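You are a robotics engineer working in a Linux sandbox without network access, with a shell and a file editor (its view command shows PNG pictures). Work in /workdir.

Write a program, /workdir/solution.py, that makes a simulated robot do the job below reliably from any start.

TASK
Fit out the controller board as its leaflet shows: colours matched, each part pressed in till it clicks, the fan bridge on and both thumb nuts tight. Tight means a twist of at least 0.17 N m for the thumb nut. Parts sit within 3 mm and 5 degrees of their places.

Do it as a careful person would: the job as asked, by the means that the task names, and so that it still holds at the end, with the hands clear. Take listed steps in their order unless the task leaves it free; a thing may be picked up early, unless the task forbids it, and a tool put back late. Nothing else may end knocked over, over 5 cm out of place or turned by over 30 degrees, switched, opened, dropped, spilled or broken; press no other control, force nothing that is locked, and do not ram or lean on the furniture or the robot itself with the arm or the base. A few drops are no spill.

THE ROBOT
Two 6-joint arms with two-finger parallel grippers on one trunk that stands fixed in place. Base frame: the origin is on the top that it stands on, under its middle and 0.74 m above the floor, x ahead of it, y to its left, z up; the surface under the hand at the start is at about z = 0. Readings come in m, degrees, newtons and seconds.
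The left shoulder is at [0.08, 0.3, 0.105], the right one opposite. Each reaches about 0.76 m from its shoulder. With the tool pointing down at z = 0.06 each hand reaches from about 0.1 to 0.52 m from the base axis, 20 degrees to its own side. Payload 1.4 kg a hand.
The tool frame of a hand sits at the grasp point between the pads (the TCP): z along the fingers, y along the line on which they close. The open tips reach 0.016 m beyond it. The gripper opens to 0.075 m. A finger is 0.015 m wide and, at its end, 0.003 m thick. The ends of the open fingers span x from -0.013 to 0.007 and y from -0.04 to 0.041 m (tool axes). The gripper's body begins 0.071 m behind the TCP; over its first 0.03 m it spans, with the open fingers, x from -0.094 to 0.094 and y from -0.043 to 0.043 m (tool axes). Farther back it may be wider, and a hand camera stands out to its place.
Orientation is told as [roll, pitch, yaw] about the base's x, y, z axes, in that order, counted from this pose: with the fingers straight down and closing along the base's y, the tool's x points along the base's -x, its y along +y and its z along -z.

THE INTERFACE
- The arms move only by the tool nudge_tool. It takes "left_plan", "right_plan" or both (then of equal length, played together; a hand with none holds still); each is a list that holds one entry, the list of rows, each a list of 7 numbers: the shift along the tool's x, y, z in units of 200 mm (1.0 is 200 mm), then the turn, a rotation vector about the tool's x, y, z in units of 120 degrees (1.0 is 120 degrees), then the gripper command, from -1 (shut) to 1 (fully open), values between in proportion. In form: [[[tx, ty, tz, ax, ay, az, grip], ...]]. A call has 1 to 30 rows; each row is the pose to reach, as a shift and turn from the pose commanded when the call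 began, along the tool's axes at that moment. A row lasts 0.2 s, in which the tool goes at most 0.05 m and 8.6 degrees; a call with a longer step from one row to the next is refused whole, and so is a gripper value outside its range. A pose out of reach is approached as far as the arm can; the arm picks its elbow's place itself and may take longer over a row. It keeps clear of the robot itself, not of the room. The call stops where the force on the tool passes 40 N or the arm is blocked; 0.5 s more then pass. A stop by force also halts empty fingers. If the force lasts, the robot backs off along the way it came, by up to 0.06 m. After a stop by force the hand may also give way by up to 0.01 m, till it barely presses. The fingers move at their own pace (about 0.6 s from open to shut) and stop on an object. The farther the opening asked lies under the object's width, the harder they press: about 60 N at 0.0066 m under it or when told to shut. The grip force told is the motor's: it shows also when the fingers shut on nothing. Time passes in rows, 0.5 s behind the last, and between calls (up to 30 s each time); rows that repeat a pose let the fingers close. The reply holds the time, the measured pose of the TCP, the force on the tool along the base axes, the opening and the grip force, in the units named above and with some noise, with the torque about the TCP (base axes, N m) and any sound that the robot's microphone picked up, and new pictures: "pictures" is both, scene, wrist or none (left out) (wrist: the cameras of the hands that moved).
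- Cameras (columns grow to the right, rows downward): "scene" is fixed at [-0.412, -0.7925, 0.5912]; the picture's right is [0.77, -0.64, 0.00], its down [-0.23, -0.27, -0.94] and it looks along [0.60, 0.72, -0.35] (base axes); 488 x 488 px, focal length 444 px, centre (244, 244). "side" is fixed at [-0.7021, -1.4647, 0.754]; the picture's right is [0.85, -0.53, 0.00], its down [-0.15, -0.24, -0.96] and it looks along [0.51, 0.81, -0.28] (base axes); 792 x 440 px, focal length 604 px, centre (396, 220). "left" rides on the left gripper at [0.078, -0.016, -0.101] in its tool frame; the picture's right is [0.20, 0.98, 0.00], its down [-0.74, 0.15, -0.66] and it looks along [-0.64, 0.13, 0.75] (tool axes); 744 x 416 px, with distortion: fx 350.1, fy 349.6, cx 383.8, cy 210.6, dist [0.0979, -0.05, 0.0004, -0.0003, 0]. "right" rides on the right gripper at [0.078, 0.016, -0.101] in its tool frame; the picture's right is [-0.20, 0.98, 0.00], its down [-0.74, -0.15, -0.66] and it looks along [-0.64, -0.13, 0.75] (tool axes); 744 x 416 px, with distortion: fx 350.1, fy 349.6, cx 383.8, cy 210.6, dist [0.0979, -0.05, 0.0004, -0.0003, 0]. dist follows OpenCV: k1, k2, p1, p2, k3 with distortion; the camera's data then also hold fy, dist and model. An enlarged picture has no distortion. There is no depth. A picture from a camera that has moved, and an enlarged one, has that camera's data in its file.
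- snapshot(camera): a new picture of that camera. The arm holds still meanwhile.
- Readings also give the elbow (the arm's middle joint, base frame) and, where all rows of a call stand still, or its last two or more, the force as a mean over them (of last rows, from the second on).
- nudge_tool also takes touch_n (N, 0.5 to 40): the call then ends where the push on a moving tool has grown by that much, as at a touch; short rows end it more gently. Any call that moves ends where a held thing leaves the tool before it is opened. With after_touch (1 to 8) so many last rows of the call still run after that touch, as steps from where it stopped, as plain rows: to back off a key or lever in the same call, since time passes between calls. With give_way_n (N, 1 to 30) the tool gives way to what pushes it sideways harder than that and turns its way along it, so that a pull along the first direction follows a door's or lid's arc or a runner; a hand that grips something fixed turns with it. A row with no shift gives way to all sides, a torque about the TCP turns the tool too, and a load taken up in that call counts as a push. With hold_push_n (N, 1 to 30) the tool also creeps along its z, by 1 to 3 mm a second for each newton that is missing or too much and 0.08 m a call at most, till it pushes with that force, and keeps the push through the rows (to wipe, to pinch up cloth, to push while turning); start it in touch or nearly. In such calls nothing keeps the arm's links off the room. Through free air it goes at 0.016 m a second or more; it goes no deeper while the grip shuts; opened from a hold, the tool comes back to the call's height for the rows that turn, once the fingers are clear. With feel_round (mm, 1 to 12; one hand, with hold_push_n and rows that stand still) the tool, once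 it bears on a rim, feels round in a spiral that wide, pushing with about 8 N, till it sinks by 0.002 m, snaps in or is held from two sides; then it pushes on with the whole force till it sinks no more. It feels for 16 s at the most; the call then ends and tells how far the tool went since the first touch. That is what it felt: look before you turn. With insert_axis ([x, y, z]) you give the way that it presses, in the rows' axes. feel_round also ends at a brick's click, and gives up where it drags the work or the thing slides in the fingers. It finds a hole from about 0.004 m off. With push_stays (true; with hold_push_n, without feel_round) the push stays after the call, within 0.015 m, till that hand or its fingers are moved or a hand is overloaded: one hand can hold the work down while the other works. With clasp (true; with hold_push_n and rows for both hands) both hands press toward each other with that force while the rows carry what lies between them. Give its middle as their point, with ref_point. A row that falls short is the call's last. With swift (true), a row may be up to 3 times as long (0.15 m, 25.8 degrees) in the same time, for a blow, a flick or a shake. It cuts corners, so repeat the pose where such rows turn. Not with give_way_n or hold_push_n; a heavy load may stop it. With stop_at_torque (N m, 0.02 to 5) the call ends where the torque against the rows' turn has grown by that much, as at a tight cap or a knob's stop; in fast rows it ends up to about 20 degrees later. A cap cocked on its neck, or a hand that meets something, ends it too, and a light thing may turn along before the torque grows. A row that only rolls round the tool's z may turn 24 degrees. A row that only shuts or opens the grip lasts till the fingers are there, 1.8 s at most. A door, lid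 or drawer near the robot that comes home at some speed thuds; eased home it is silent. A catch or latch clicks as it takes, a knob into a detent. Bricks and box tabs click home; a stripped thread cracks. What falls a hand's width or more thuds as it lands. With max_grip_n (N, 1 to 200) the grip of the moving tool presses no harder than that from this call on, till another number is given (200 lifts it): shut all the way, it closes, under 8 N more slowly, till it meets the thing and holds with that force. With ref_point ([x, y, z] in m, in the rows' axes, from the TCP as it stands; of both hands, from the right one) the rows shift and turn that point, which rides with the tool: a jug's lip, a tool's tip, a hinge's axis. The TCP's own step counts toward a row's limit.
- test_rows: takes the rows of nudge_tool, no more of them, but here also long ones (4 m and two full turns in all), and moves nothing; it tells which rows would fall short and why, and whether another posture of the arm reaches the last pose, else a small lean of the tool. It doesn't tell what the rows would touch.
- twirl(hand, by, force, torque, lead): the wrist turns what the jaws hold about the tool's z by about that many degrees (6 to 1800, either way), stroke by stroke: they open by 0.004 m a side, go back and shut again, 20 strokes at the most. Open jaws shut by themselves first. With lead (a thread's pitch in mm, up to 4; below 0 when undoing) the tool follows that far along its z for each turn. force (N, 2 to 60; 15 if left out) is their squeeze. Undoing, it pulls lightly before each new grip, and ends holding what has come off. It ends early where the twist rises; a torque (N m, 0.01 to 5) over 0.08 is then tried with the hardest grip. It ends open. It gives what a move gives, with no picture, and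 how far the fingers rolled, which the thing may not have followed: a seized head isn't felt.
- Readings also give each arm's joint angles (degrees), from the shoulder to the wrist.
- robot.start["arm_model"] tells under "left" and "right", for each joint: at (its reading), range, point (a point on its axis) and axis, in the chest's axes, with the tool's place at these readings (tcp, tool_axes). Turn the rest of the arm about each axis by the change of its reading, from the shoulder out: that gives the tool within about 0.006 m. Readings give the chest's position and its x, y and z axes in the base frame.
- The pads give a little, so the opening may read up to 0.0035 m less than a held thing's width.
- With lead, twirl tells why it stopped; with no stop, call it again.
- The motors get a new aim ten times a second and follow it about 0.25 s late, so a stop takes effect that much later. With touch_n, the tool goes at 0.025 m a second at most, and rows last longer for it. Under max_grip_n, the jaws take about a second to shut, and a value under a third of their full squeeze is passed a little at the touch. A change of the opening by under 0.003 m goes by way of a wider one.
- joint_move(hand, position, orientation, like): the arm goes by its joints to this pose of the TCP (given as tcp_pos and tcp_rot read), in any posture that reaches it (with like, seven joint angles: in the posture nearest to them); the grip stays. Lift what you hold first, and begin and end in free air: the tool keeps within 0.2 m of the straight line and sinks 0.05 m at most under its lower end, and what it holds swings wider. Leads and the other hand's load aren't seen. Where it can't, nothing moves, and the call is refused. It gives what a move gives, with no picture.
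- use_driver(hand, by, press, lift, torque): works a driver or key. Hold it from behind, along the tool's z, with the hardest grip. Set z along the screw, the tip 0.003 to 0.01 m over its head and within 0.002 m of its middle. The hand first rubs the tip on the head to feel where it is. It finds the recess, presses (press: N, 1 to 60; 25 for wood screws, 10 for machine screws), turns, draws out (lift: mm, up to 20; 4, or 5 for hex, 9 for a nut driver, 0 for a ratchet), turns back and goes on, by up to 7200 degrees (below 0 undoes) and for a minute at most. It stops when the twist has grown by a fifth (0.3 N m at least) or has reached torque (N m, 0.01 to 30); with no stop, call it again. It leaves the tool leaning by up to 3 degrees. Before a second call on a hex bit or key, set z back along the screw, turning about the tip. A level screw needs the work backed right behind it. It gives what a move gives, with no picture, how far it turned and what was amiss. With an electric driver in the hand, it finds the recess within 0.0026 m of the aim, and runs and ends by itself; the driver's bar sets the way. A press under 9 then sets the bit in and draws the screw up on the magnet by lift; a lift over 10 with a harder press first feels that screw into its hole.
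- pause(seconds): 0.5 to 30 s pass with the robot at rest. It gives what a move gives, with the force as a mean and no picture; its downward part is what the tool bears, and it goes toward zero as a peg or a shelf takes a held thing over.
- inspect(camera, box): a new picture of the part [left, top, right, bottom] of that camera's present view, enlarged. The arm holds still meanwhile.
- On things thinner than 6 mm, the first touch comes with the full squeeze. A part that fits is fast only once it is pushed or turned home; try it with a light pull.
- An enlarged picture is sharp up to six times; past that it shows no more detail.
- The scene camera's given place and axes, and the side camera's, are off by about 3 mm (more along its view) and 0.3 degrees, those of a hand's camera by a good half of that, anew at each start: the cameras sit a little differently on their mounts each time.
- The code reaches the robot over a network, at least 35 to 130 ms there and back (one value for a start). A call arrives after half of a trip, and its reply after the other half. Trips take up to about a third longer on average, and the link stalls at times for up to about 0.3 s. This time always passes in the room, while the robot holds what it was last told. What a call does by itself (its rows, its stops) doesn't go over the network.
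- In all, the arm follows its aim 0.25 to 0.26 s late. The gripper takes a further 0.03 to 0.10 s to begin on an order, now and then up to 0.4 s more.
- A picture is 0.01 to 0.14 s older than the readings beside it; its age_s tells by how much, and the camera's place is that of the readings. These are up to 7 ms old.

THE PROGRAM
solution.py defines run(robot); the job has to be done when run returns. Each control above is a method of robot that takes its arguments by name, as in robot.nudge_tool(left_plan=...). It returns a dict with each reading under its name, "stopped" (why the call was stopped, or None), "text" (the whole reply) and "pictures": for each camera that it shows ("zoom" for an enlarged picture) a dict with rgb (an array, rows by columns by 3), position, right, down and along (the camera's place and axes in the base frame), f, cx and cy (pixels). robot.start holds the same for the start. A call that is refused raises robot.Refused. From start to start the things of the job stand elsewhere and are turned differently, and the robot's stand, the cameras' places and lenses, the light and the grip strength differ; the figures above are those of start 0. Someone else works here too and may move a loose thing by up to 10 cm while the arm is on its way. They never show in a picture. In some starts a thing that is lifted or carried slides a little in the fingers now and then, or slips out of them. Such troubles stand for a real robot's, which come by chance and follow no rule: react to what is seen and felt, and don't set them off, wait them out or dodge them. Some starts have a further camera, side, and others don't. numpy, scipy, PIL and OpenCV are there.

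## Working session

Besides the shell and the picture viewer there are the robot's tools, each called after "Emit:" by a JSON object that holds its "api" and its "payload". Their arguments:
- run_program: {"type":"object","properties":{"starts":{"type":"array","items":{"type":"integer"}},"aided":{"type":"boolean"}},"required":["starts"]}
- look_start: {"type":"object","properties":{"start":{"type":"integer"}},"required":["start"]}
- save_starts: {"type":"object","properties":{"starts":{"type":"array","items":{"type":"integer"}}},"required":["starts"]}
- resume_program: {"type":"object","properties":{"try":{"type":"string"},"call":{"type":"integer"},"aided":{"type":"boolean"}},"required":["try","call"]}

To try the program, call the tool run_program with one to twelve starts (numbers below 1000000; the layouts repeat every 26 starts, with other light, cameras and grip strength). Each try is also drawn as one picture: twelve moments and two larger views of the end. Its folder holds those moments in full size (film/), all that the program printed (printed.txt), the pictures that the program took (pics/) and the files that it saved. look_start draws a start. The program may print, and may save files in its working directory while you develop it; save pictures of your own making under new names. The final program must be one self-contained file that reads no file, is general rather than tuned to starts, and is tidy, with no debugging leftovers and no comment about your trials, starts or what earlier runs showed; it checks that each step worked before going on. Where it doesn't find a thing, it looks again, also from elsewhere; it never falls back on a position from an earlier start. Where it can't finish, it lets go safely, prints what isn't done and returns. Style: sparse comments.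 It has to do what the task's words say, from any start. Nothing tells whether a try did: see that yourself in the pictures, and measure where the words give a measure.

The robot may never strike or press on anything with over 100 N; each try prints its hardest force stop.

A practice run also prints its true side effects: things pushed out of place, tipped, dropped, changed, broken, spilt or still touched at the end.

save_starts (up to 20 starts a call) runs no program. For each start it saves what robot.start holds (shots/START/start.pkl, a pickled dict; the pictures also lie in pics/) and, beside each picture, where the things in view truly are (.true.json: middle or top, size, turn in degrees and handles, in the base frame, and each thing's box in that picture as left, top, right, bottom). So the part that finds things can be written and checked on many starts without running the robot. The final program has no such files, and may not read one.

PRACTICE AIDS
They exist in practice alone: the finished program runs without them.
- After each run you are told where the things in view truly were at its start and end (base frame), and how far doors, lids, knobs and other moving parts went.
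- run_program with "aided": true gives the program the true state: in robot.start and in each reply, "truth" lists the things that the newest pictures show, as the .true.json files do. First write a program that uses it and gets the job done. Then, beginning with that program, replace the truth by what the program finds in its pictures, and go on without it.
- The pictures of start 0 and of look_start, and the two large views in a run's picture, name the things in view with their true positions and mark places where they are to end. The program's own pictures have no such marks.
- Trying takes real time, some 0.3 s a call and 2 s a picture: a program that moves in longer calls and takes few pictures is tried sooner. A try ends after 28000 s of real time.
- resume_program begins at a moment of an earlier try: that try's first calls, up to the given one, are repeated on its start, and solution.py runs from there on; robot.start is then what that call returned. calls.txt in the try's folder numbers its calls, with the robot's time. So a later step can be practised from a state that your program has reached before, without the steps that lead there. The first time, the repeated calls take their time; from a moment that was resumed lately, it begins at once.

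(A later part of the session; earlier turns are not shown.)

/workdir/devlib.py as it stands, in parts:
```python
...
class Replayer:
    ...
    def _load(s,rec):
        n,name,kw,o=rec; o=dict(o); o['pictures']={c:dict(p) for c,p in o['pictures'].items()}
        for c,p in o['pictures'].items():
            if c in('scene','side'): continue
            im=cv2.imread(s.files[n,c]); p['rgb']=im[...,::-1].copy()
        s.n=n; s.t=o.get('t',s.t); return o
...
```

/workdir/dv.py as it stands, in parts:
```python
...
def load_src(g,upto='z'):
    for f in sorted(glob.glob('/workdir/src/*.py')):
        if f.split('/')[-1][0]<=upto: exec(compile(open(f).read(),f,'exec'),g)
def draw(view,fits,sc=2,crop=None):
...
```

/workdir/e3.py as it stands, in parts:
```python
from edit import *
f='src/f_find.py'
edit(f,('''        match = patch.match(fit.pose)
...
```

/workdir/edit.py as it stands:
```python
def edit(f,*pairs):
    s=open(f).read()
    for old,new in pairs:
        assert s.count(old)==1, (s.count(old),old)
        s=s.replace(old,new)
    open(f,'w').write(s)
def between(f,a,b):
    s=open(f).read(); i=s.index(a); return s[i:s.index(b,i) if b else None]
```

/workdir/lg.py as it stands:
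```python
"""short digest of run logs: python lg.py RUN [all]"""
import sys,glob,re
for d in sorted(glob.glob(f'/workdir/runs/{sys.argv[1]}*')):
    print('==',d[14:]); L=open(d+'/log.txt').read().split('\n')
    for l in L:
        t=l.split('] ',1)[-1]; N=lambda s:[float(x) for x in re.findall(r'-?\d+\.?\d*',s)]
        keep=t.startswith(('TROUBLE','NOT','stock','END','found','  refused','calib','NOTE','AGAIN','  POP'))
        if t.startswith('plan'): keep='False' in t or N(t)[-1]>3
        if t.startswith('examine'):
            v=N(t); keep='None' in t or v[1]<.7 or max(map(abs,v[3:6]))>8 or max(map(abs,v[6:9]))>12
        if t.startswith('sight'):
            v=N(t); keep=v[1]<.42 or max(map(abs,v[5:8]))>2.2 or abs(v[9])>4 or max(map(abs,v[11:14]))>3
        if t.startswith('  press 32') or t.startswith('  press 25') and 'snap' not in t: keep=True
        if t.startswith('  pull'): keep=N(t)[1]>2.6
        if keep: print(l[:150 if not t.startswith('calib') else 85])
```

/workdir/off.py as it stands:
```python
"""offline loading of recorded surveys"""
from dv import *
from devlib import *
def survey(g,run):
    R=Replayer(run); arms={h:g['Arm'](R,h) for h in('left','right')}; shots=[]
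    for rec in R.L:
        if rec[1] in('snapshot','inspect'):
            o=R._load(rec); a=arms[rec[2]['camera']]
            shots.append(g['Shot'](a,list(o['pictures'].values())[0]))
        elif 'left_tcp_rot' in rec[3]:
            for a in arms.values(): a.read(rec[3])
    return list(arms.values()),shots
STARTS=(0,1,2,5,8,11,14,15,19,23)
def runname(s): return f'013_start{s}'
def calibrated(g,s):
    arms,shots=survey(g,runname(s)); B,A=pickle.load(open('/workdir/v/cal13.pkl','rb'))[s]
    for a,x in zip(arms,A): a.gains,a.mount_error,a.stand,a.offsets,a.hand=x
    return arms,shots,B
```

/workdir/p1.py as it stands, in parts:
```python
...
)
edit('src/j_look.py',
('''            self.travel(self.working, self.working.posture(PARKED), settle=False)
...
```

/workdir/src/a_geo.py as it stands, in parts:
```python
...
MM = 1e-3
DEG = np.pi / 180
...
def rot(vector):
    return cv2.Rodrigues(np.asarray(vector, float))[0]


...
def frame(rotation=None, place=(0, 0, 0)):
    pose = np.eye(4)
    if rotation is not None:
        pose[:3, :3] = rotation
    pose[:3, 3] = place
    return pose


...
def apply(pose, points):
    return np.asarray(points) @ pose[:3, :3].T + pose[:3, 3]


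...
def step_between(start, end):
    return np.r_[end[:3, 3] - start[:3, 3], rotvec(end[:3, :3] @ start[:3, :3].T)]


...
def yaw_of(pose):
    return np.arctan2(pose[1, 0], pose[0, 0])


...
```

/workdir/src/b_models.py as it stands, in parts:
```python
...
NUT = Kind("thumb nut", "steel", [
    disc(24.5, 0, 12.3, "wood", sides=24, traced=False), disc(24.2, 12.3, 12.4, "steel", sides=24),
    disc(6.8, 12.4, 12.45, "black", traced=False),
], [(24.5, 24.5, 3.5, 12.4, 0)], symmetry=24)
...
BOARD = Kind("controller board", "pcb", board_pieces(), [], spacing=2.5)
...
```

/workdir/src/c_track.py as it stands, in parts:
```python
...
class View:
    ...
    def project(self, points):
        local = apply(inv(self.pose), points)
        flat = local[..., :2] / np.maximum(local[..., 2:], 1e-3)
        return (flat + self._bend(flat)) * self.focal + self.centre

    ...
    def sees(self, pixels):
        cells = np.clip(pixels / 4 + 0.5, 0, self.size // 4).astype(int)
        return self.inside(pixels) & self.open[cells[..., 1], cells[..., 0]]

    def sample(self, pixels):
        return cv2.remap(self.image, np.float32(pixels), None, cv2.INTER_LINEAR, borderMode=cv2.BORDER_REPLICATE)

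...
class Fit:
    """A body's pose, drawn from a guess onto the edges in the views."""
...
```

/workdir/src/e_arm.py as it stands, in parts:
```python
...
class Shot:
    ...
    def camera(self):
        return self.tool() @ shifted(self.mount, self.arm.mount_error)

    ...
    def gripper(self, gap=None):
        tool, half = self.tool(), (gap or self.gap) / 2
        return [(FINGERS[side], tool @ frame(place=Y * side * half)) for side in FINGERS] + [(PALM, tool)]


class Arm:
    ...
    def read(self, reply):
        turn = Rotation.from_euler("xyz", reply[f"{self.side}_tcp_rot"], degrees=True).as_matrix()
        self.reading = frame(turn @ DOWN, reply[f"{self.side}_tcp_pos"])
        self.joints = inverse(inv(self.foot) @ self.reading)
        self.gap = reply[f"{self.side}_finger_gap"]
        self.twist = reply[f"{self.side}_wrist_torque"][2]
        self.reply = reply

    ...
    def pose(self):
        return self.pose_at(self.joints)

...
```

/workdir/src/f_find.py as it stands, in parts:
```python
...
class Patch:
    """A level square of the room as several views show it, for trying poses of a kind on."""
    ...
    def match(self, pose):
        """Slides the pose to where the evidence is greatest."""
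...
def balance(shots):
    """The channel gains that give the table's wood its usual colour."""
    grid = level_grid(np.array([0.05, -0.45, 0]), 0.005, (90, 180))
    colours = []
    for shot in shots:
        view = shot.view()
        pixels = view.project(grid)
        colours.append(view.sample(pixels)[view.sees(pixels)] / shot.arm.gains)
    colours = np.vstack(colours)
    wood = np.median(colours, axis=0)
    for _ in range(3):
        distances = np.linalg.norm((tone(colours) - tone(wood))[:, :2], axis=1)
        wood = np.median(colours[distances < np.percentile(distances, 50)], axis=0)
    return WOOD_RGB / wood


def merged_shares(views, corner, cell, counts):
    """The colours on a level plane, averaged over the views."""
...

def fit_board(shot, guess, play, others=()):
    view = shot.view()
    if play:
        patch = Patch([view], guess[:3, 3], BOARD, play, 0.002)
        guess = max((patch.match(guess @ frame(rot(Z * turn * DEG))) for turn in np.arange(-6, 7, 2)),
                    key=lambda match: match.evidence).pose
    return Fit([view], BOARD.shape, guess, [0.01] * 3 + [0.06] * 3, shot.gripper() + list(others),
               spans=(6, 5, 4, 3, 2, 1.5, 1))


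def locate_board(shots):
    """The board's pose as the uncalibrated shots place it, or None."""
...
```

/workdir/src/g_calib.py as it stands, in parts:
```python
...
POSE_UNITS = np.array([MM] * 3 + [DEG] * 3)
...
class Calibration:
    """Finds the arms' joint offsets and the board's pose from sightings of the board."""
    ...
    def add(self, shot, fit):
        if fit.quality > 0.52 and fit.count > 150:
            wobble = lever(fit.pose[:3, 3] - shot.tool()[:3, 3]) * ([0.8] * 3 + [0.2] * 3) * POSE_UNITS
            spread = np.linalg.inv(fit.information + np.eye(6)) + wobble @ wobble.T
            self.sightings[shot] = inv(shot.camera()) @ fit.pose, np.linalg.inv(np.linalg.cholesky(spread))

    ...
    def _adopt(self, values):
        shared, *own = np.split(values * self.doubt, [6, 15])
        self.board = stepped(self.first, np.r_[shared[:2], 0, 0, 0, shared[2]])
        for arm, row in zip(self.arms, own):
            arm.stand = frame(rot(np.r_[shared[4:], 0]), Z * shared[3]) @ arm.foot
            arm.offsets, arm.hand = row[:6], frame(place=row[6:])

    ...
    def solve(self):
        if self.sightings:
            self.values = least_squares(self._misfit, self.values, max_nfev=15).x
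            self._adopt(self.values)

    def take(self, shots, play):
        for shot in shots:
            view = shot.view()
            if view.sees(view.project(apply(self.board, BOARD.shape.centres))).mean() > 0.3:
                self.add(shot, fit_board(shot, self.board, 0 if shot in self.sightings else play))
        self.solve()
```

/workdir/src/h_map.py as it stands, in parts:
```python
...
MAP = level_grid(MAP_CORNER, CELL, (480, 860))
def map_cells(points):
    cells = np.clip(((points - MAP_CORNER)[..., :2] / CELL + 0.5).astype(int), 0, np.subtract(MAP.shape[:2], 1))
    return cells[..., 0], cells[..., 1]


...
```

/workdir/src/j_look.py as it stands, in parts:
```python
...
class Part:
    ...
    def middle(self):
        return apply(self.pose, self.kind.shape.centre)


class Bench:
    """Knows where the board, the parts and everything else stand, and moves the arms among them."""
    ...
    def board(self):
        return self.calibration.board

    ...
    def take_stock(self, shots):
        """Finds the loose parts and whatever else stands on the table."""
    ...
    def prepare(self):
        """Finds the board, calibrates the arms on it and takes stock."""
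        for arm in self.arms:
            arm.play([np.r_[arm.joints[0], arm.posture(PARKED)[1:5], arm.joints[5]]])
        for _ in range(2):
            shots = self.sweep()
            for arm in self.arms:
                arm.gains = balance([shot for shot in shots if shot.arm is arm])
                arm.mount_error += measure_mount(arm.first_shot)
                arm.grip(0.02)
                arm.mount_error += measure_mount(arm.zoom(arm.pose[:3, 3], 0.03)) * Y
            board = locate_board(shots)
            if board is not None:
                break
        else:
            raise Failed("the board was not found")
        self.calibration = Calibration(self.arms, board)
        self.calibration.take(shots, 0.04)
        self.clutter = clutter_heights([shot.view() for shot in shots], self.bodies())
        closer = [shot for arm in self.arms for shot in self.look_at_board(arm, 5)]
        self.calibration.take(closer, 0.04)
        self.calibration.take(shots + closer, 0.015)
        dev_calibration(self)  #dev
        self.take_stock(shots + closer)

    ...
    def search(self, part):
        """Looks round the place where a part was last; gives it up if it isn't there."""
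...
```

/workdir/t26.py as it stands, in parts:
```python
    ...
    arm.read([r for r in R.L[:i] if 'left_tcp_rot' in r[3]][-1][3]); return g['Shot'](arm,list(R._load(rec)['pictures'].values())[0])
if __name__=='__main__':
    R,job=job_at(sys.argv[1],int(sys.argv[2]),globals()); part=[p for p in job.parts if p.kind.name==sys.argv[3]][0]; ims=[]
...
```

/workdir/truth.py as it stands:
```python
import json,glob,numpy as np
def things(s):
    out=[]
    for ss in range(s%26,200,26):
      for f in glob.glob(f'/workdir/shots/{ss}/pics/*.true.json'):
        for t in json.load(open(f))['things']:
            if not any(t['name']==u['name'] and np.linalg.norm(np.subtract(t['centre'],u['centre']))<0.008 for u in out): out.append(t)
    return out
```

View /workdir/v/a.png

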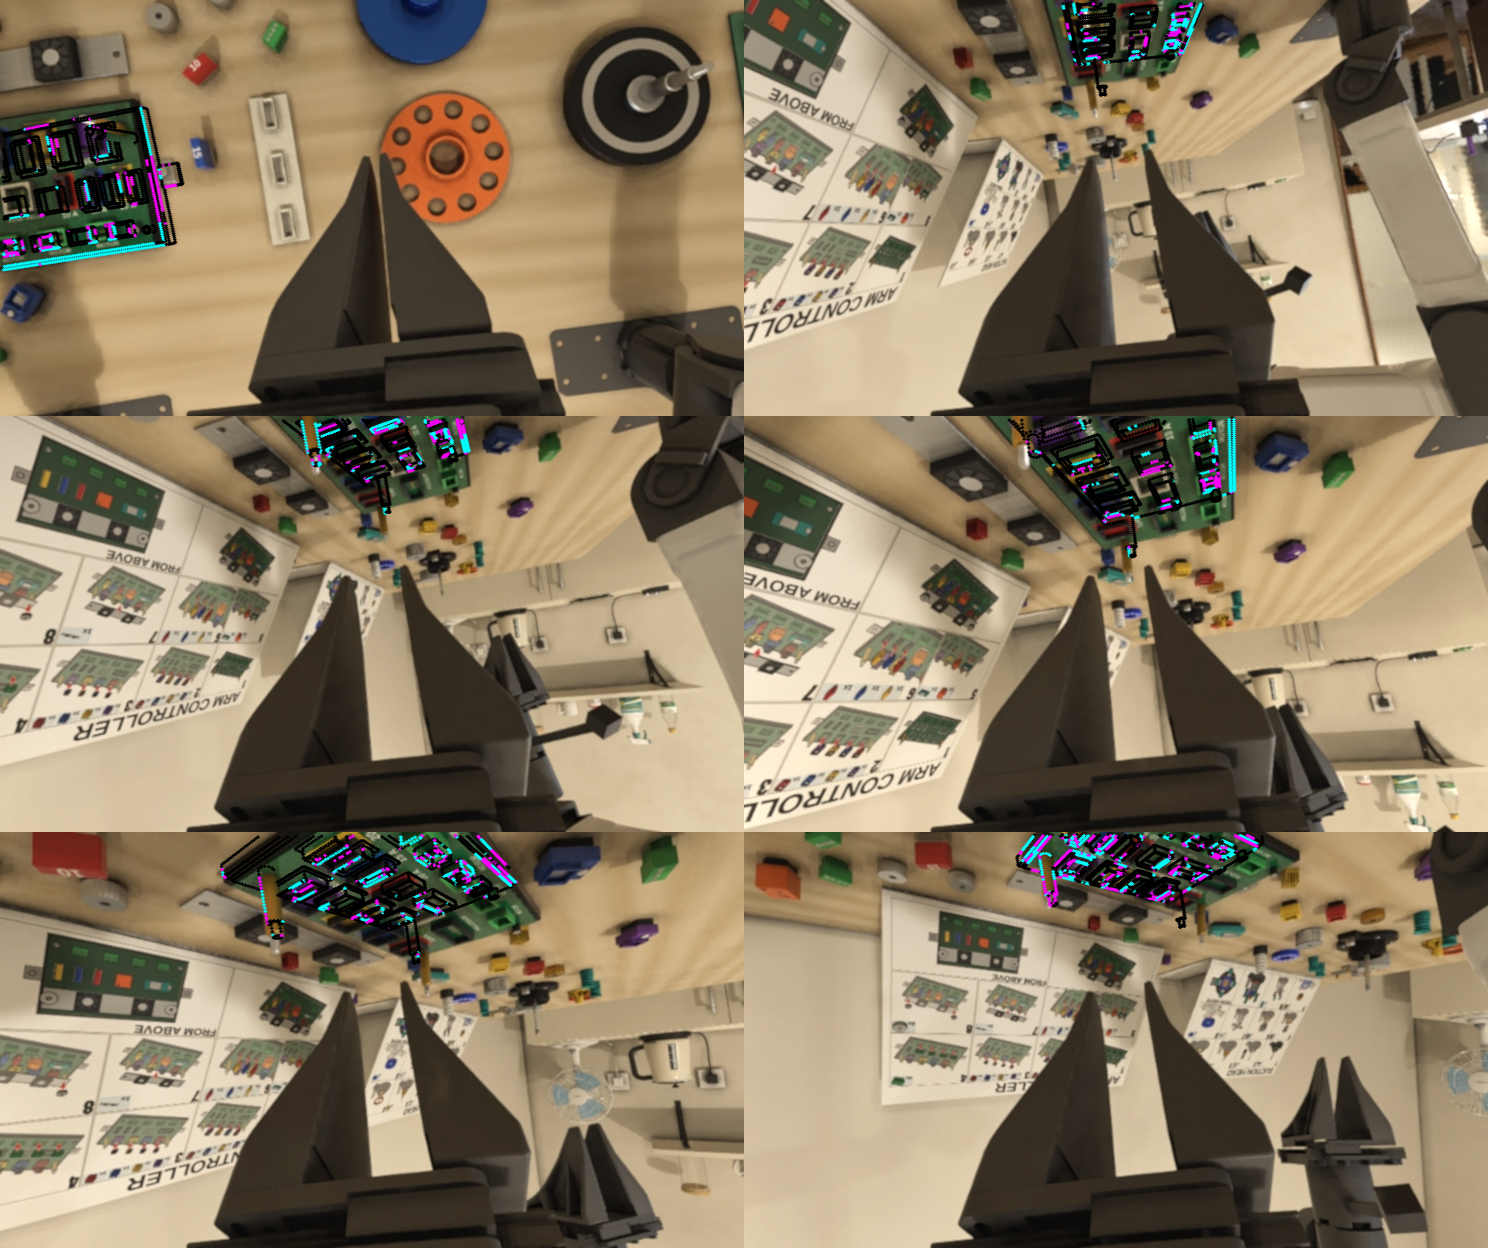

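```bash
cd /workdir; cat > surv.py <<'E'
"""load the survey shots of a recorded dev run"""
from off import *
import re
def first_shots(g,run):
    R=Replayer(run); n=int(re.search(r'\[(\d+) \S+ \S+\] calib',open(R.d+'/log.txt').read()).group(1))
    arms={h:g['Arm'](R,h) for h in('left','right')}; shots=[]; zooms={}
    for rec in R.L:
        if rec[0]>n: break
        if rec[1] in('snapshot','inspect'):
            o=R._load(rec); a=arms[rec[2]['camera']]
            if a.side+'_tcp_pos' in o: a.read(o)
            s=g['Shot'](a,list(o['pictures'].values())[0])
            if rec[1]=='inspect': zooms[a]=s
            else: shots.append(s)
        elif 'left_tcp_rot' in rec[3]:
            for a in arms.values(): a.read(rec[3])
    arms=list(arms.values())
    for a in arms:
        a.gains=g['balance']([s for s in shots[:16] if s.arm is a]); a.mount_error+=g['measure_mount'](a.first_shot)
        if a in zooms: a.mount_error+=g['measure_mount'](zooms[a])*g['Y']
    return arms,shots[:16],shots[16:]
E
python - <<'E'
from edit import *
edit('src/g_calib.py',("""    def take(self, shots, play):
        for shot in shots:
            view = shot.view()
            if view.sees(view.project(apply(self.board, BOARD.shape.centres))).mean() > 0.3:
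                self.add(shot, fit_board(shot, self.board, 0 if shot in self.sightings else play))
        self.solve()
""","""    def take(self, shots):
        \"\"\"Adds what the shots show of the board, seeking it the wider the less is known of their arm.\"\"\"
        def shown(shot):
            view = shot.view()
            return view.sees(view.project(apply(self.board, BOARD.shape.centres))).mean()

        for shot in sorted(shots, key=shown, reverse=True):
            if shown(shot) > 0.25:
                count = self.count(shot.arm)
                self.add(shot, fit_board(shot, self.board, 0 if shot in self.sightings else 0.03 if count > 1 else 0.1))
                if self.count(shot.arm) > count:
                    self.solve()
        self.solve()
"""))
edit('src/j_look.py',("self.calibration.take(shots, 0.04)","self.calibration.take(shots)"),("""        self.calibration.take(closer, 0.04)
        self.calibration.take(shots + closer, 0.015)
""","""        self.calibration.take(closer)
        self.calibration.take(shots + closer)
"""))
edit('src/f_find.py',("""        patch = Patch([view], guess[:3, 3], BOARD, play, 0.002)
        guess = max((patch.match(guess @ frame(rot(Z * turn * DEG))) for turn in np.arange(-6, 7, 2)),
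                    key=lambda match: match.evidence).pose
""","""        for reach, cell, turns in ((play, 0.004, range(-9, 10, 3)), (0.008, 0.002, range(-2, 3, 2))):
            patch = Patch([view], guess[:3, 3], BOARD, reach, cell)
            guess = max((patch.match(guess @ frame(rot(Z * turn * DEG))) for turn in turns), key=lambda match: match.evidence).pose
"""))
E
cat > c2.py <<'E'
from surv import *
import sys
load_src(globals(),'k')
def dev(*a): pass
for run in sys.argv[1:]:
    t=time.time(); arms,shots,closer=first_shots(globals(),run)
    C=Calibration(arms,locate_board(shots)); C.take(shots); c0=[C.count(a) for a in arms]; C.take(closer); C.take(shots+closer)
    e=np.array([step_between(C.board,sh.camera()@r)/POSE_UNITS for sh,(r,w) in C.sightings.items()])
    print(run,c0,[C.count(a) for a in arms],'rms',np.sqrt((e**2).mean(0)).round(2).tolist(),C.board[:2,3].round(4).tolist(),round(yaw_of(C.board)/DEG,1),[(a.offsets/DEG).round(1).tolist() for a in arms],round(time.time()-t),flush=True)
    pickle.dump((C.board,[(a.gains,a.mount_error,a.stand,a.offsets,a.hand) for a in arms]),open(f'v/cal_{run}.pkl','wb'))
E
(python c2.py 035_start48 035_start51 035_start42 031_start47 035_start53 > v/o1.txt &  python c2.py 035_start54 029_start38 028_start60 027_start66 029_start39 > v/o2.txt; wait); cat v/o1.txt v/o2.txt
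```

```text
035_start48 [5, 0] [10, 0] rms [0.34, 0.38, 0.59, 0.19, 0.12, 0.1] [0.3203, 0.2946] -90.5 [[-0.1, -0.0, -0.6, 1.2, 1.9, -1.3], [0.0, 0.0, 0.0, 0.0, 0.0, 0.0]] 17
035_start51 [4, 5] [9, 10] rms [1.56, 1.23, 1.31, 0.34, 0.3, 0.18] [0.2561, -0.0585] -93.0 [[-3.4, 0.6, -0.2, -0.1, -1.8, 1.7], [-2.7, -0.1, 1.4, 6.2, 0.3, -3.9]] 20
035_start42 [5, 1] [10, 6] rms [0.56, 0.71, 0.93, 0.23, 0.33, 0.17] [0.3251, 0.3016] -89.4 [[0.2, 0.0, 0.1, -0.7, -1.3, -3.5], [0.6, 0.9, 0.0, -1.8, 1.2, -1.0]] 20
031_start47 [5, 1] [10, 7] rms [0.85, 1.18, 0.76, 0.23, 0.24, 0.23] [0.3186, 0.1958] -91.1 [[-1.5, 0.3, 0.2, -0.1, -0.7, 2.0], [-1.6, 1.7, -0.1, 3.3, 0.1, -2.7]] 20
035_start53 [2, 5] [7, 10] rms [0.63, 0.62, 0.89, 0.18, 0.21, 0.17] [0.3097, -0.0964] -89.6 [[-0.4, 0.6, 0.6, 3.1, -2.2, 0.7], [0.2, 0.3, 0.5, 2.2, -1.4, -2.4]] 21
035_start54 [3, 5] [8, 10] rms [0.74, 0.82, 1.27, 0.24, 0.12, 0.16] [0.3105, -0.1055] -90.6 [[-0.1, 0.1, 0.7, 1.4, 1.3, 0.3], [-0.3, 0.4, 0.1, 3.4, 2.4, 3.3]] 19
029_start38 [2, 6] [7, 11] rms [0.79, 0.77, 1.12, 0.23, 0.15, 0.14] [0.3243, -0.0906] -88.3 [[1.7, 0.8, 0.4, 2.5, -1.1, -2.3], [0.4, 0.6, 0.1, -2.0, -3.0, -0.6]] 21
028_start60 [5, 1] [10, 6] rms [0.68, 0.55, 0.74, 0.2, 0.21, 0.15] [0.3062, 0.3088] -87.4 [[2.5, 0.4, 0.2, 3.9, 0.4, -1.9], [2.3, -0.1, 0.0, -1.7, 0.5, 1.6]] 20
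027_start66 [5, 1] [10, 6] rms [0.7, 0.82, 0.94, 0.3, 0.21, 0.17] [0.3116, 0.3052] -88.8 [[1.6, 0.3, -0.2, 2.8, 0.9, 0.8], [0.5, 0.4, -0.2, -0.1, -2.1, -3.4]] 22
029_start39 [5, 2] [10, 7] rms [0.44, 1.05, 0.64, 0.21, 0.15, 0.17] [0.3282, 0.1866] -91.9 [[-1.4, 0.3, -0.1, -2.3, 1.7, -1.0], [-2.2, 0.6, 0.3, 3.0, 0.7, -2.2]] 20
```

```bash
cd /workdir; cat > c3.py <<'E'
from surv import *
import sys
load_src(globals(),'k')
def dev(*a): pass
run=sys.argv[1]
arms,shots,closer=first_shots(globals(),run)
B,A=pickle.load(open(f'v/cal_{run}.pkl','rb'))
for a,x in zip(arms,A): a.gains,a.mount_error,a.stand,a.offsets,a.hand=x
ims=[]
for shot in shots+closer:
    view=shot.view(); sh=view.sees(view.project(apply(B,BOARD.shape.centres))).mean()
    if shot.arm.side=='right' and sh>.1:
        f=fit_board(shot,B,0.1); print(round(sh,2),round(f.quality,2),f.count,step_between(B,f.pose)/POSE_UNITS)
        ims.append(draw(f.outlines[0].view,[f],1))
while len(ims)%2: ims.append(ims[0]*0)
cv2.imwrite('v/a.png',np.vstack([np.hstack(ims[i:i+2]) for i in range(0,len(ims),2)]))
E
python c3.py 035_start48
```

```text
0.96 0.31 623 [ 8.09 37.46 19.11 -2.67  0.23 -2.27]
0.38 0.14 321 [ -4.96 109.23   0.57  -0.24   0.9   -6.17]
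0.42 0.11 284 [  1.66 111.37   1.38   0.5   -0.25   1.86]
0.53 0.17 391 [ -7.27 107.67   5.09  -0.58  -0.35  -0.94]
0.73 0.12 349 [15.66 43.71  0.73 -1.8   0.19 -2.22]
0.49 0.21 587 [ 31.34 107.04   1.64  -0.64  -1.31 -12.28]
```

View /workdir/v/a.png

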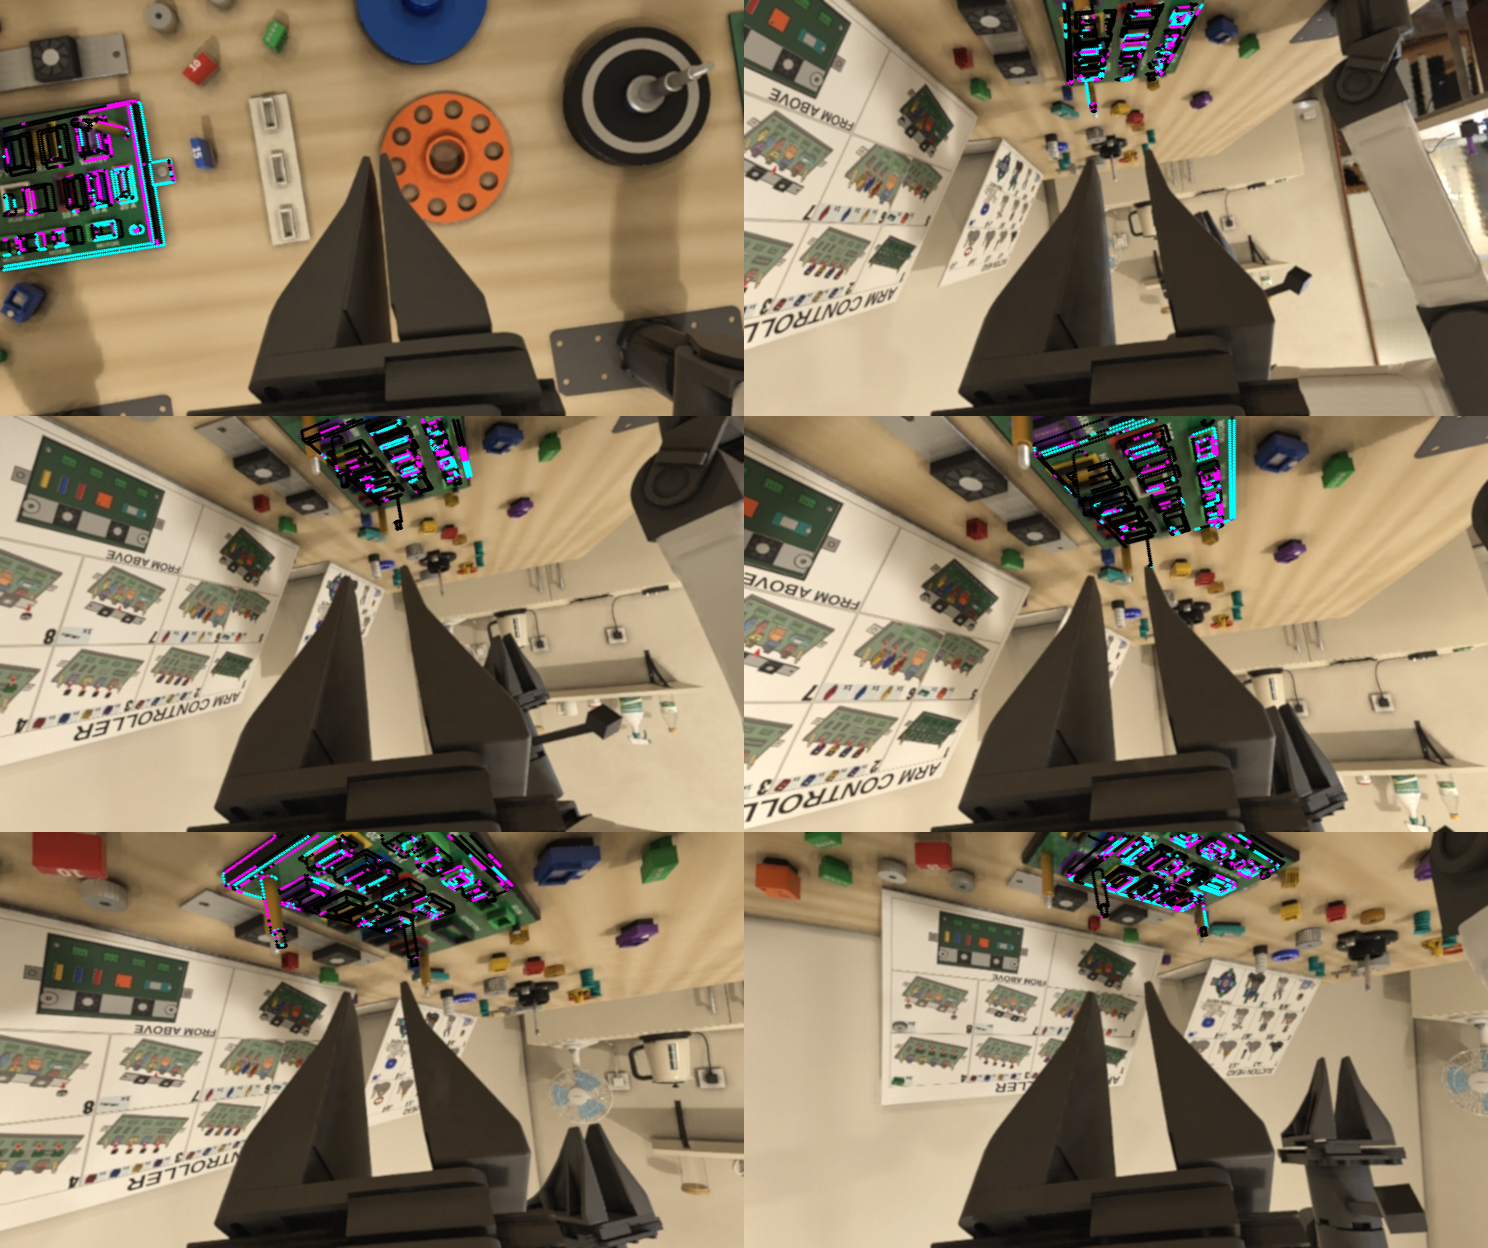

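```bash
cd /workdir; python - <<'E'
from edit import *
s=open('src/g_calib.py').read()
i=s.index("    def take(self, shots):")
s=s[:i]+'''    def take(self, shots):
        """Adds what the shots show of the board; for an arm without a sighting, several wrist pitches are tried."""
        def shown(shot):
            view = shot.view()
            return view.sees(view.project(apply(self.board, BOARD.shape.centres))).mean()

        for shot in sorted(shots, key=shown, reverse=True):
            count = self.count(shot.arm)
            for nod in (0,) if count else (0, 4, -4, 8, -8):
                shot.arm.offsets[3] += nod * DEG
                if shown(shot) > 0.25 and self.count(shot.arm) == count:
                    self.add(shot, fit_board(shot, self.board, 0 if shot in self.sightings else 0.03 if count > 1 else 0.06))
                self._adopt(self.values)
            if self.count(shot.arm) > count:
                self.solve()
        self.solve()
'''
open('src/g_calib.py','w').write(s)
edit('src/f_find.py',("""    return Fit([view], BOARD.shape, guess, [0.01] * 3 + [0.06] * 3, shot.gripper() + list(others),
               spans=(6, 5, 4, 3, 2, 1.5, 1))
""","""    for _ in range(3):
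        fit = Fit([view], BOARD.shape, guess, [0.01] * 3 + [0.06] * 3, shot.gripper(), spans=(6, 5, 4, 3, 2, 1.5, 1))
        guess = fit.pose
        if not 0.2 < fit.quality < 0.7:
            break
    return fit
"""),("def fit_board(shot, guess, play, others=()):","def fit_board(shot, guess, play):"))
E
(python c2.py 035_start48 035_start51 035_start42 031_start47 035_start53 > v/o1.txt &  python c2.py 035_start54 029_start38 028_start60 027_start66 029_start39 > v/o2.txt; wait); cat v/o1.txt v/o2.txt
```

```text
035_start48 [5, 1] [10, 6] rms [0.67, 0.51, 0.75, 0.24, 0.16, 0.12] [0.3202, 0.2921] -91.1 [[-0.7, 0.0, -0.3, 1.0, 1.9, -1.2], [-0.9, 1.0, -0.1, 3.8, 1.0, -3.8]] 21
035_start51 [4, 5] [9, 10] rms [1.56, 1.23, 1.31, 0.34, 0.3, 0.18] [0.2561, -0.0585] -93.0 [[-3.4, 0.6, -0.2, -0.1, -1.8, 1.7], [-2.7, -0.1, 1.4, 6.2, 0.3, -3.9]] 22
035_start42 [5, 1] [10, 6] rms [0.56, 0.71, 0.93, 0.23, 0.33, 0.17] [0.3251, 0.3016] -89.4 [[0.2, 0.0, 0.1, -0.7, -1.3, -3.5], [0.6, 0.9, 0.0, -1.8, 1.2, -1.0]] 21
031_start47 [5, 2] [10, 7] rms [0.85, 1.18, 0.76, 0.23, 0.24, 0.23] [0.3187, 0.1958] -91.1 [[-1.5, 0.3, 0.2, -0.1, -0.7, 2.0], [-1.6, 1.7, -0.1, 3.3, 0.1, -2.7]] 23
035_start53 [2, 5] [7, 10] rms [0.63, 0.62, 0.89, 0.18, 0.21, 0.17] [0.3097, -0.0964] -89.6 [[-0.4, 0.6, 0.6, 3.1, -2.2, 0.7], [0.2, 0.3, 0.5, 2.2, -1.4, -2.4]] 23
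035_start54 [3, 5] [8, 10] rms [0.74, 0.82, 1.27, 0.24, 0.12, 0.16] [0.3105, -0.1055] -90.6 [[-0.1, 0.1, 0.7, 1.4, 1.3, 0.3], [-0.3, 0.4, 0.1, 3.4, 2.4, 3.3]] 22
029_start38 [2, 6] [7, 11] rms [0.79, 0.77, 1.12, 0.23, 0.15, 0.14] [0.3243, -0.0906] -88.3 [[1.7, 0.8, 0.4, 2.5, -1.1, -2.3], [0.4, 0.6, 0.1, -2.0, -3.0, -0.6]] 23
028_start60 [5, 1] [10, 6] rms [0.68, 0.55, 0.74, 0.2, 0.21, 0.15] [0.3062, 0.3088] -87.4 [[2.5, 0.4, 0.2, 3.9, 0.4, -1.9], [2.3, -0.1, 0.0, -1.7, 0.5, 1.6]] 21
027_start66 [5, 1] [10, 6] rms [0.7, 0.82, 0.94, 0.3, 0.21, 0.17] [0.3116, 0.3052] -88.8 [[1.6, 0.3, -0.2, 2.8, 0.9, 0.8], [0.5, 0.4, -0.2, -0.1, -2.1, -3.4]] 21
029_start39 [5, 2] [10, 7] rms [0.44, 1.09, 0.64, 0.21, 0.15, 0.17] [0.3282, 0.1866] -91.9 [[-1.4, 0.3, -0.1, -2.3, 1.7, -1.0], [-2.2, 0.5, 0.3, 3.0, 0.7, -2.2]] 23
```

```bash
cd /workdir; cat > c4.py <<'E'
from surv import *
import sys
load_src(globals(),'k')
def dev(*a): pass
run=sys.argv[1]
arms,shots,closer=first_shots(globals(),run)
C=Calibration(arms,locate_board(shots)); C.take(shots); C.take(closer); C.take(shots+closer)
for sh,(r,w) in C.sightings.items():
    print(sh.arm.side,(sh.joints/DEG).round().astype(int).tolist(),step_between(C.board,sh.camera()@r)/POSE_UNITS,np.linalg.norm(w@step_between(C.board,sh.camera()@r)).round(1))
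print(C.values.round(1),[a.mount_error/MM for a in arms])
E
python c4.py 035_start51; python lg.py 031_start51 | grep -v refused | cut -c1-150 | head -60
```

```text
left [-30, 0, 90, 85, 129, -100] [-0.75 -0.35  0.47 -0.18  0.21 -0.01] 1.0
right [-30, 0, 90, 85, 50, 100] [ 0.41 -0.48  1.31  0.24 -0.18  0.06] 1.9
left [-80, 0, 90, 85, 51, 100] [-0.35  0.91  0.2   0.16  0.21 -0.1 ] 1.1
right [-60, 1, 89, 86, 50, 99] [ 0.98 -2.74  0.51 -0.2  -0.46  0.1 ] 2.8
right [80, 0, 90, 85, 130, -100] [ 1.01  2.94  1.    0.52 -0.37  0.21] 3.2
right [0, 0, 90, 84, 50, 99] [-1.15 -0.03  1.08  0.19  0.35  0.01] 1.7
left [30, 0, 90, 85, 129, -100] [-1.83  1.34 -2.7   0.45  0.31 -0.19] 2.3
left [0, 0, 90, 85, 129, -100] [-0.87  0.89 -0.53  0.11  0.15 -0.12] 1.0
right [30, 0, 90, 82, 51, 100] [-2.18 -0.27 -0.06 -0.04  0.28 -0.15] 2.0
right [66, -15, 117, 49, 109, 43] [ 1.19  0.45 -0.04  0.15 -0.5  -0.09] 2.3
left [-64, 1, 102, 49, 79, -26] [-0.38 -1.36 -0.13 -0.11  0.06 -0.21] 1.7
left [-59, -39, 136, 33, 90, -4] [ 0.56 -0.52 -0.03 -0.07  0.18  0.11] 1.3
left [-22, -5, 110, 58, 139, 64] [ 0.66  0.01 -0.37 -0.19  0.19 -0.01] 1.9
right [85, -56, 136, 52, 120, 35] [ 5.3  -2.21 -4.51 -1.1   0.01 -0.61] 8.3
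right [70, 15, 85, 83, 116, 114] [-0.45 -0.02  0.32 -0.08 -0.19  0.03] 1.2
left [-58, 29, 62, 79, 92, -2] [-0.2   0.44  0.08 -0.23  0.23 -0.06] 1.5
right [2, -29, 125, 66, 41, -71] [-1.46  1.03  0.4   0.23 -0.28  0.19] 2.4
right [8, -26, 121, 70, 61, 111] [ 0.07 -0.59 -0.25  0.25  0.04  0.02] 1.0
left [-103, -30, 112, 73, 48, -58] [-0.46 -0.07 -0.17  0.01  0.69 -0.03] 1.7
[-0.4 -0.1  0.  -0.8  0.1 -0.6 -1.1  0.6 -0.2 -0.  -1.2  0.6 -0.5 -0.9 -0.1 -0.9 -0.1  1.4  2.1  0.2 -1.3 -0.5  0.3  0. ] [array([ 1.41, -1.65, -1.38]), array([ 1.26,  1.1 , -1.92])]
== 031_start51
[81 148s 137] calib [9, 10] rms [1.58, 1.15, 1.31, 0.32, 0.28, 0.18] stand [-4.   0.1
[81 148s 264] stock [('purple driver module', 0.73, 1.0), ('terminal block', 0.58, 1.0), ('fan bridge', 0.56, 1.0), ('thumb nut', 0.52, 1.0)] 19
[86 191s 284] examine 1 red driver module None
[88 196s 289] found again [107.5 152.9  10.9] 0.946 1.0
[88 196s 289] TROUBLE red driver module Failed('it is not where it was')
[138 310s 367]   press 25 [0.1 1.  2.7] [-1.4, 0.6, 22.4] []
[139 311s 368]   press 32 [-2.3  2.9 -5.6] [-1.9, 1.4, 26.2] []
[142 316s 372] sight 9 0.76 349 0.9 821 inhand [-1.2 -0.5 -0.6 -0.1 -4.8 -0.4] host [ 0.  -0.4 -0.1 -0.   0.  -0.1]
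[146 324s 379]   press 25 [0.5 0.6 3.1] [-3.0, 1.7, 21.5] []
[147 325s 379]   press 32 [-0.9  2.7 -3.6] [-3.4, 2.0, 27.3] []
[177 394s 428] examine 13 red heat sink 0.96 0.97 [-0.1 -2.5  0.   0.   0.  13.3]
[201 446s 469]   press 25 [-1.  -0.9  1.5] [-1.6, 1.7, 22.4] []
[202 447s 470]   press 32 [-2.4  1.3 -5.1] [0.9, -0.8, 27.0] []
[209 460s 481]   press 25 [-1.1  0.5  0.1] [-0.9, 0.4, 23.0] []
[210 461s 482]   press 32 [-2.9  1.5 -5.2] [-1.1, 1.0, 27.0] []
[230 503s 513]   press 25 [-1.5 -1.2  0.9] [-2.7, 2.4, 22.6] []
[231 504s 514]   press 32 [-3.5  0.  -5.6] [0.7, -0.7, 29.1] []
[238 517s 526]   press 25 [-2.  -0.3 -0.1] [-0.9, 2.2, 21.4] []
[239 518s 527]   press 32 [-2.4  1.5 -5.9] [-1.1, -0.1, 28.3] []
[265 583s 579] examine 26 terminal block 1.02 0.92 [ -3.6   0.6  -0.1  -0.   -0.1 177. ]
[351 750s 752] stock [] 8
[393 835s 839] stock [] 8
[429 950s 923]   press 25 [-2.3 -0.3  2.1] [0.2, 2.0, 20.4] []
[430 951s 924]   press 32 [-3.8  1.6 -1.3] [-0.2, 2.5, 26.6] []
[530 1134s 1091] stock [] 3
[572 1208s 1165] stock [] 3
[717 1585s 1497] plan thumb nut right (0, 0, 1, -35, 0, -1) final False cost 6.7
[721 1603s 1509] examine 50 thumb nut 0.36 0.23 [ 8.9 -7.5 -0.   0.   0.  -7.3]
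[723 1606s 1514] found again [ 367.8 -788.1    6.2] 0.4689 1.0
[726 1613s 1522] found again [ 406.  -643.1   12.2] 0.4572 -0.0
[728 1619s 1530] found again [ 406.  -643.1   12.2] 0.4572 -0.0
[728 1619s 1530] TROUBLE thumb nut Failed('it is not where it was')
[731 1628s 1536] examine 51 thumb nut 0.23 0.23 [ -5.3 -11.   -0.    0.    0.  -43. ]
[733 1631s 1541] found again [ 367.3 -790.6   12.3] 0.4665 0.0001
[736 1637s 1550] found again [ 367.9 -787.    12.2] 0.4812 -0.0003
[739 1646s 1562] found again [ 368.4 -790.     6.3] 0.451 1.0
[739 1646s 1562] TROUBLE thumb nut Failed('it is not where it was')
[741 1655s 1568] examine 52 thumb nut 0.44 0.3 [-8.7 -5.5  0.5  1.7 -2.  -7.1]
[743 1659s 1572] found again [ 366.6 -790.9    6.2] 0.4889 1.0
[749 1672s 1587] found again [ 370.7 -790.5   12.3] 0.4139 0.0001
[749 1672s 1587] TROUBLE thumb nut Failed('it is not where it was')
[793 1736s 1642] stock [] 1
[793 1736s 1644] plan thumb nut right (0, 0, 1, -35, 0, -1) final False cost 6.8
[796 1758s 1659] examine 53 thumb nut 0.37 0.26 [10.5 -6.9  0.  -0.   0.  -0.3]
[798 1761s 1663] found again [ 161.3 -744.2   12.2] 0.3862 0.0
[801 1768s 1672] found again [ 403.9 -647.9   12.2] 0.4447 -0.0
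[803 1774s 1682] found again [ 403.9 -647.9   12.2] 0.4447 -0.0
[803 1774s 1682] TROUBLE thumb nut Failed('it is not where it was')
[846 1840s 1750] stock [('thumb nut', 0.6, 1.0)] 1
[939 2129s 1973] END 19 fitted 413 MB 306 cpu s
```

```bash
cd /workdir; cat > c5.py <<'E'
from surv import *
import sys
from truth import things
load_src(globals(),'k')
def dev(*a): pass
def stock(run,show=True):
    arms,shots,closer=first_shots(globals(),run)
    f=f'v/cal_{run}.pkl'
    if not os.path.exists(f):
        C=Calibration(arms,locate_board(shots)); C.take(shots); C.take(closer); C.take(shots+closer)
        pickle.dump((C.board,[(a.gains,a.mount_error,a.stand,a.offsets,a.hand) for a in arms]),open(f,'wb'))
    B,A=pickle.load(open(f,'rb'))
    for a,x in zip(arms,A): a.gains,a.mount_error,a.stand,a.offsets,a.hand=x
    job=Bench.__new__(Bench); job.arms=arms; job.parts=[]; job.filled=[]; job.refuted=[]; job.assembly=BOARD.shape
    job.calibration=type('C',(),dict(board=B))
    t=time.time(); job.take_stock(shots+closer)
    T=things(int(run.split('start')[1])); out=[]
    for p in job.parts:
        d=min([np.linalg.norm(np.subtract(t['centre'][:2],p.middle[:2])) for t in T if t['name']==p.kind.name],default=-1e-3)
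        if p.merit<.62 or d>.03 or p.kind is NUT or p.pose[2,2]<.999: out.append((p.kind.name,(p.middle[:2]*1e3).round().astype(int).tolist(),round(float(p.merit),2),round(float(p.pose[2,2]),2),round(d*1e3)))
    print(run,len(job.parts),round(time.time()-t),'s',out,flush=True)
    pickle.dump(([(p.kind.name,p.pose,p.merit) for p in job.parts],np.float16(job.clutter)),open(f'v/stock_{run}.pkl','wb'))
    if show:
        tot=0;w=1e-3
        for s in shots:
            v=s.view(); px=v.project(MAP+Z*.008); m=v.sees(px)/np.linalg.norm(MAP-v.pose[:3,3],axis=2)**6; tot=tot+v.sample(px)*m[...,None]; w=w+m
        im=np.uint8(np.clip(tot/w[...,None],0,255))[...,::-1].copy()
        cs,_=cv2.findContours(np.uint8(job.clutter>0),cv2.RETR_LIST,cv2.CHAIN_APPROX_NONE); 
        im=cv2.resize(im,None,fx=2,fy=2,interpolation=cv2.INTER_CUBIC); cv2.drawContours(im,[c*2 for c in cs],-1,(0,0,255),1)
        for p in job.parts:
            r,c=map_cells(p.middle); cv2.circle(im,(int(c)*2,int(r)*2),16,(255,255,255),1)
        cv2.imwrite('v/a.png',im[::-1,::-1])
import os
if __name__=='__main__':
    for run in sys.argv[1:]: stock(run,len(sys.argv)==2)
E
python c5.py 035_start51; grep -n "thumb nut" runs/031_start51/log.txt | grep -v found | tail -12 | cut -c1-170
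```

```text
035_start51 19 75 s [('terminal block', [430, -363], 0.8, 1.0, 38), ('thumb nut', [344, -280], 0.74, 1.0, -1), ('fan bridge', [357, -70], 0.6, 1.0, 22), ('terminal block', [339, -218], 0.56, 1.0, 27), ('thumb nut', [52, -140], 0.54, 1.0, -1), ('yellow driver module', [413, 194], 0.52, 1.0, 16)]
225:[728 1619s 1530] TROUBLE thumb nut Failed('it is not where it was')
226:[731 1628s 1536] examine 51 thumb nut 0.23 0.23 [ -5.3 -11.   -0.    0.    0.  -43. ]
230:[739 1646s 1562] TROUBLE thumb nut Failed('it is not where it was')
231:[741 1655s 1568] examine 52 thumb nut 0.44 0.3 [-8.7 -5.5  0.5  1.7 -2.  -7.1]
234:[749 1672s 1587] TROUBLE thumb nut Failed('it is not where it was')
236:[793 1736s 1644] plan thumb nut right (0, 0, 1, -35, 0, -1) final False cost 6.8
237:[796 1758s 1659] examine 53 thumb nut 0.37 0.26 [10.5 -6.9  0.  -0.   0.  -0.3]
241:[803 1774s 1682] TROUBLE thumb nut Failed('it is not where it was')
242:[846 1840s 1750] stock [('thumb nut', 0.6, 1.0)] 1
243:[849 1859s 1760] examine 54 thumb nut 0.82 0.97 [ 2.2 -1.1 -0.1  0.  -0.  -0.7]
244:[849 1859s 1761] plan thumb nut right (0, 0, 1, 0, 0, 0) final True cost 0.5
245:[851 1864s 1765] examine 55 thumb nut 0.83 0.97 [ 3.4  2.1  0.  -0.   0.   0.9]
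```

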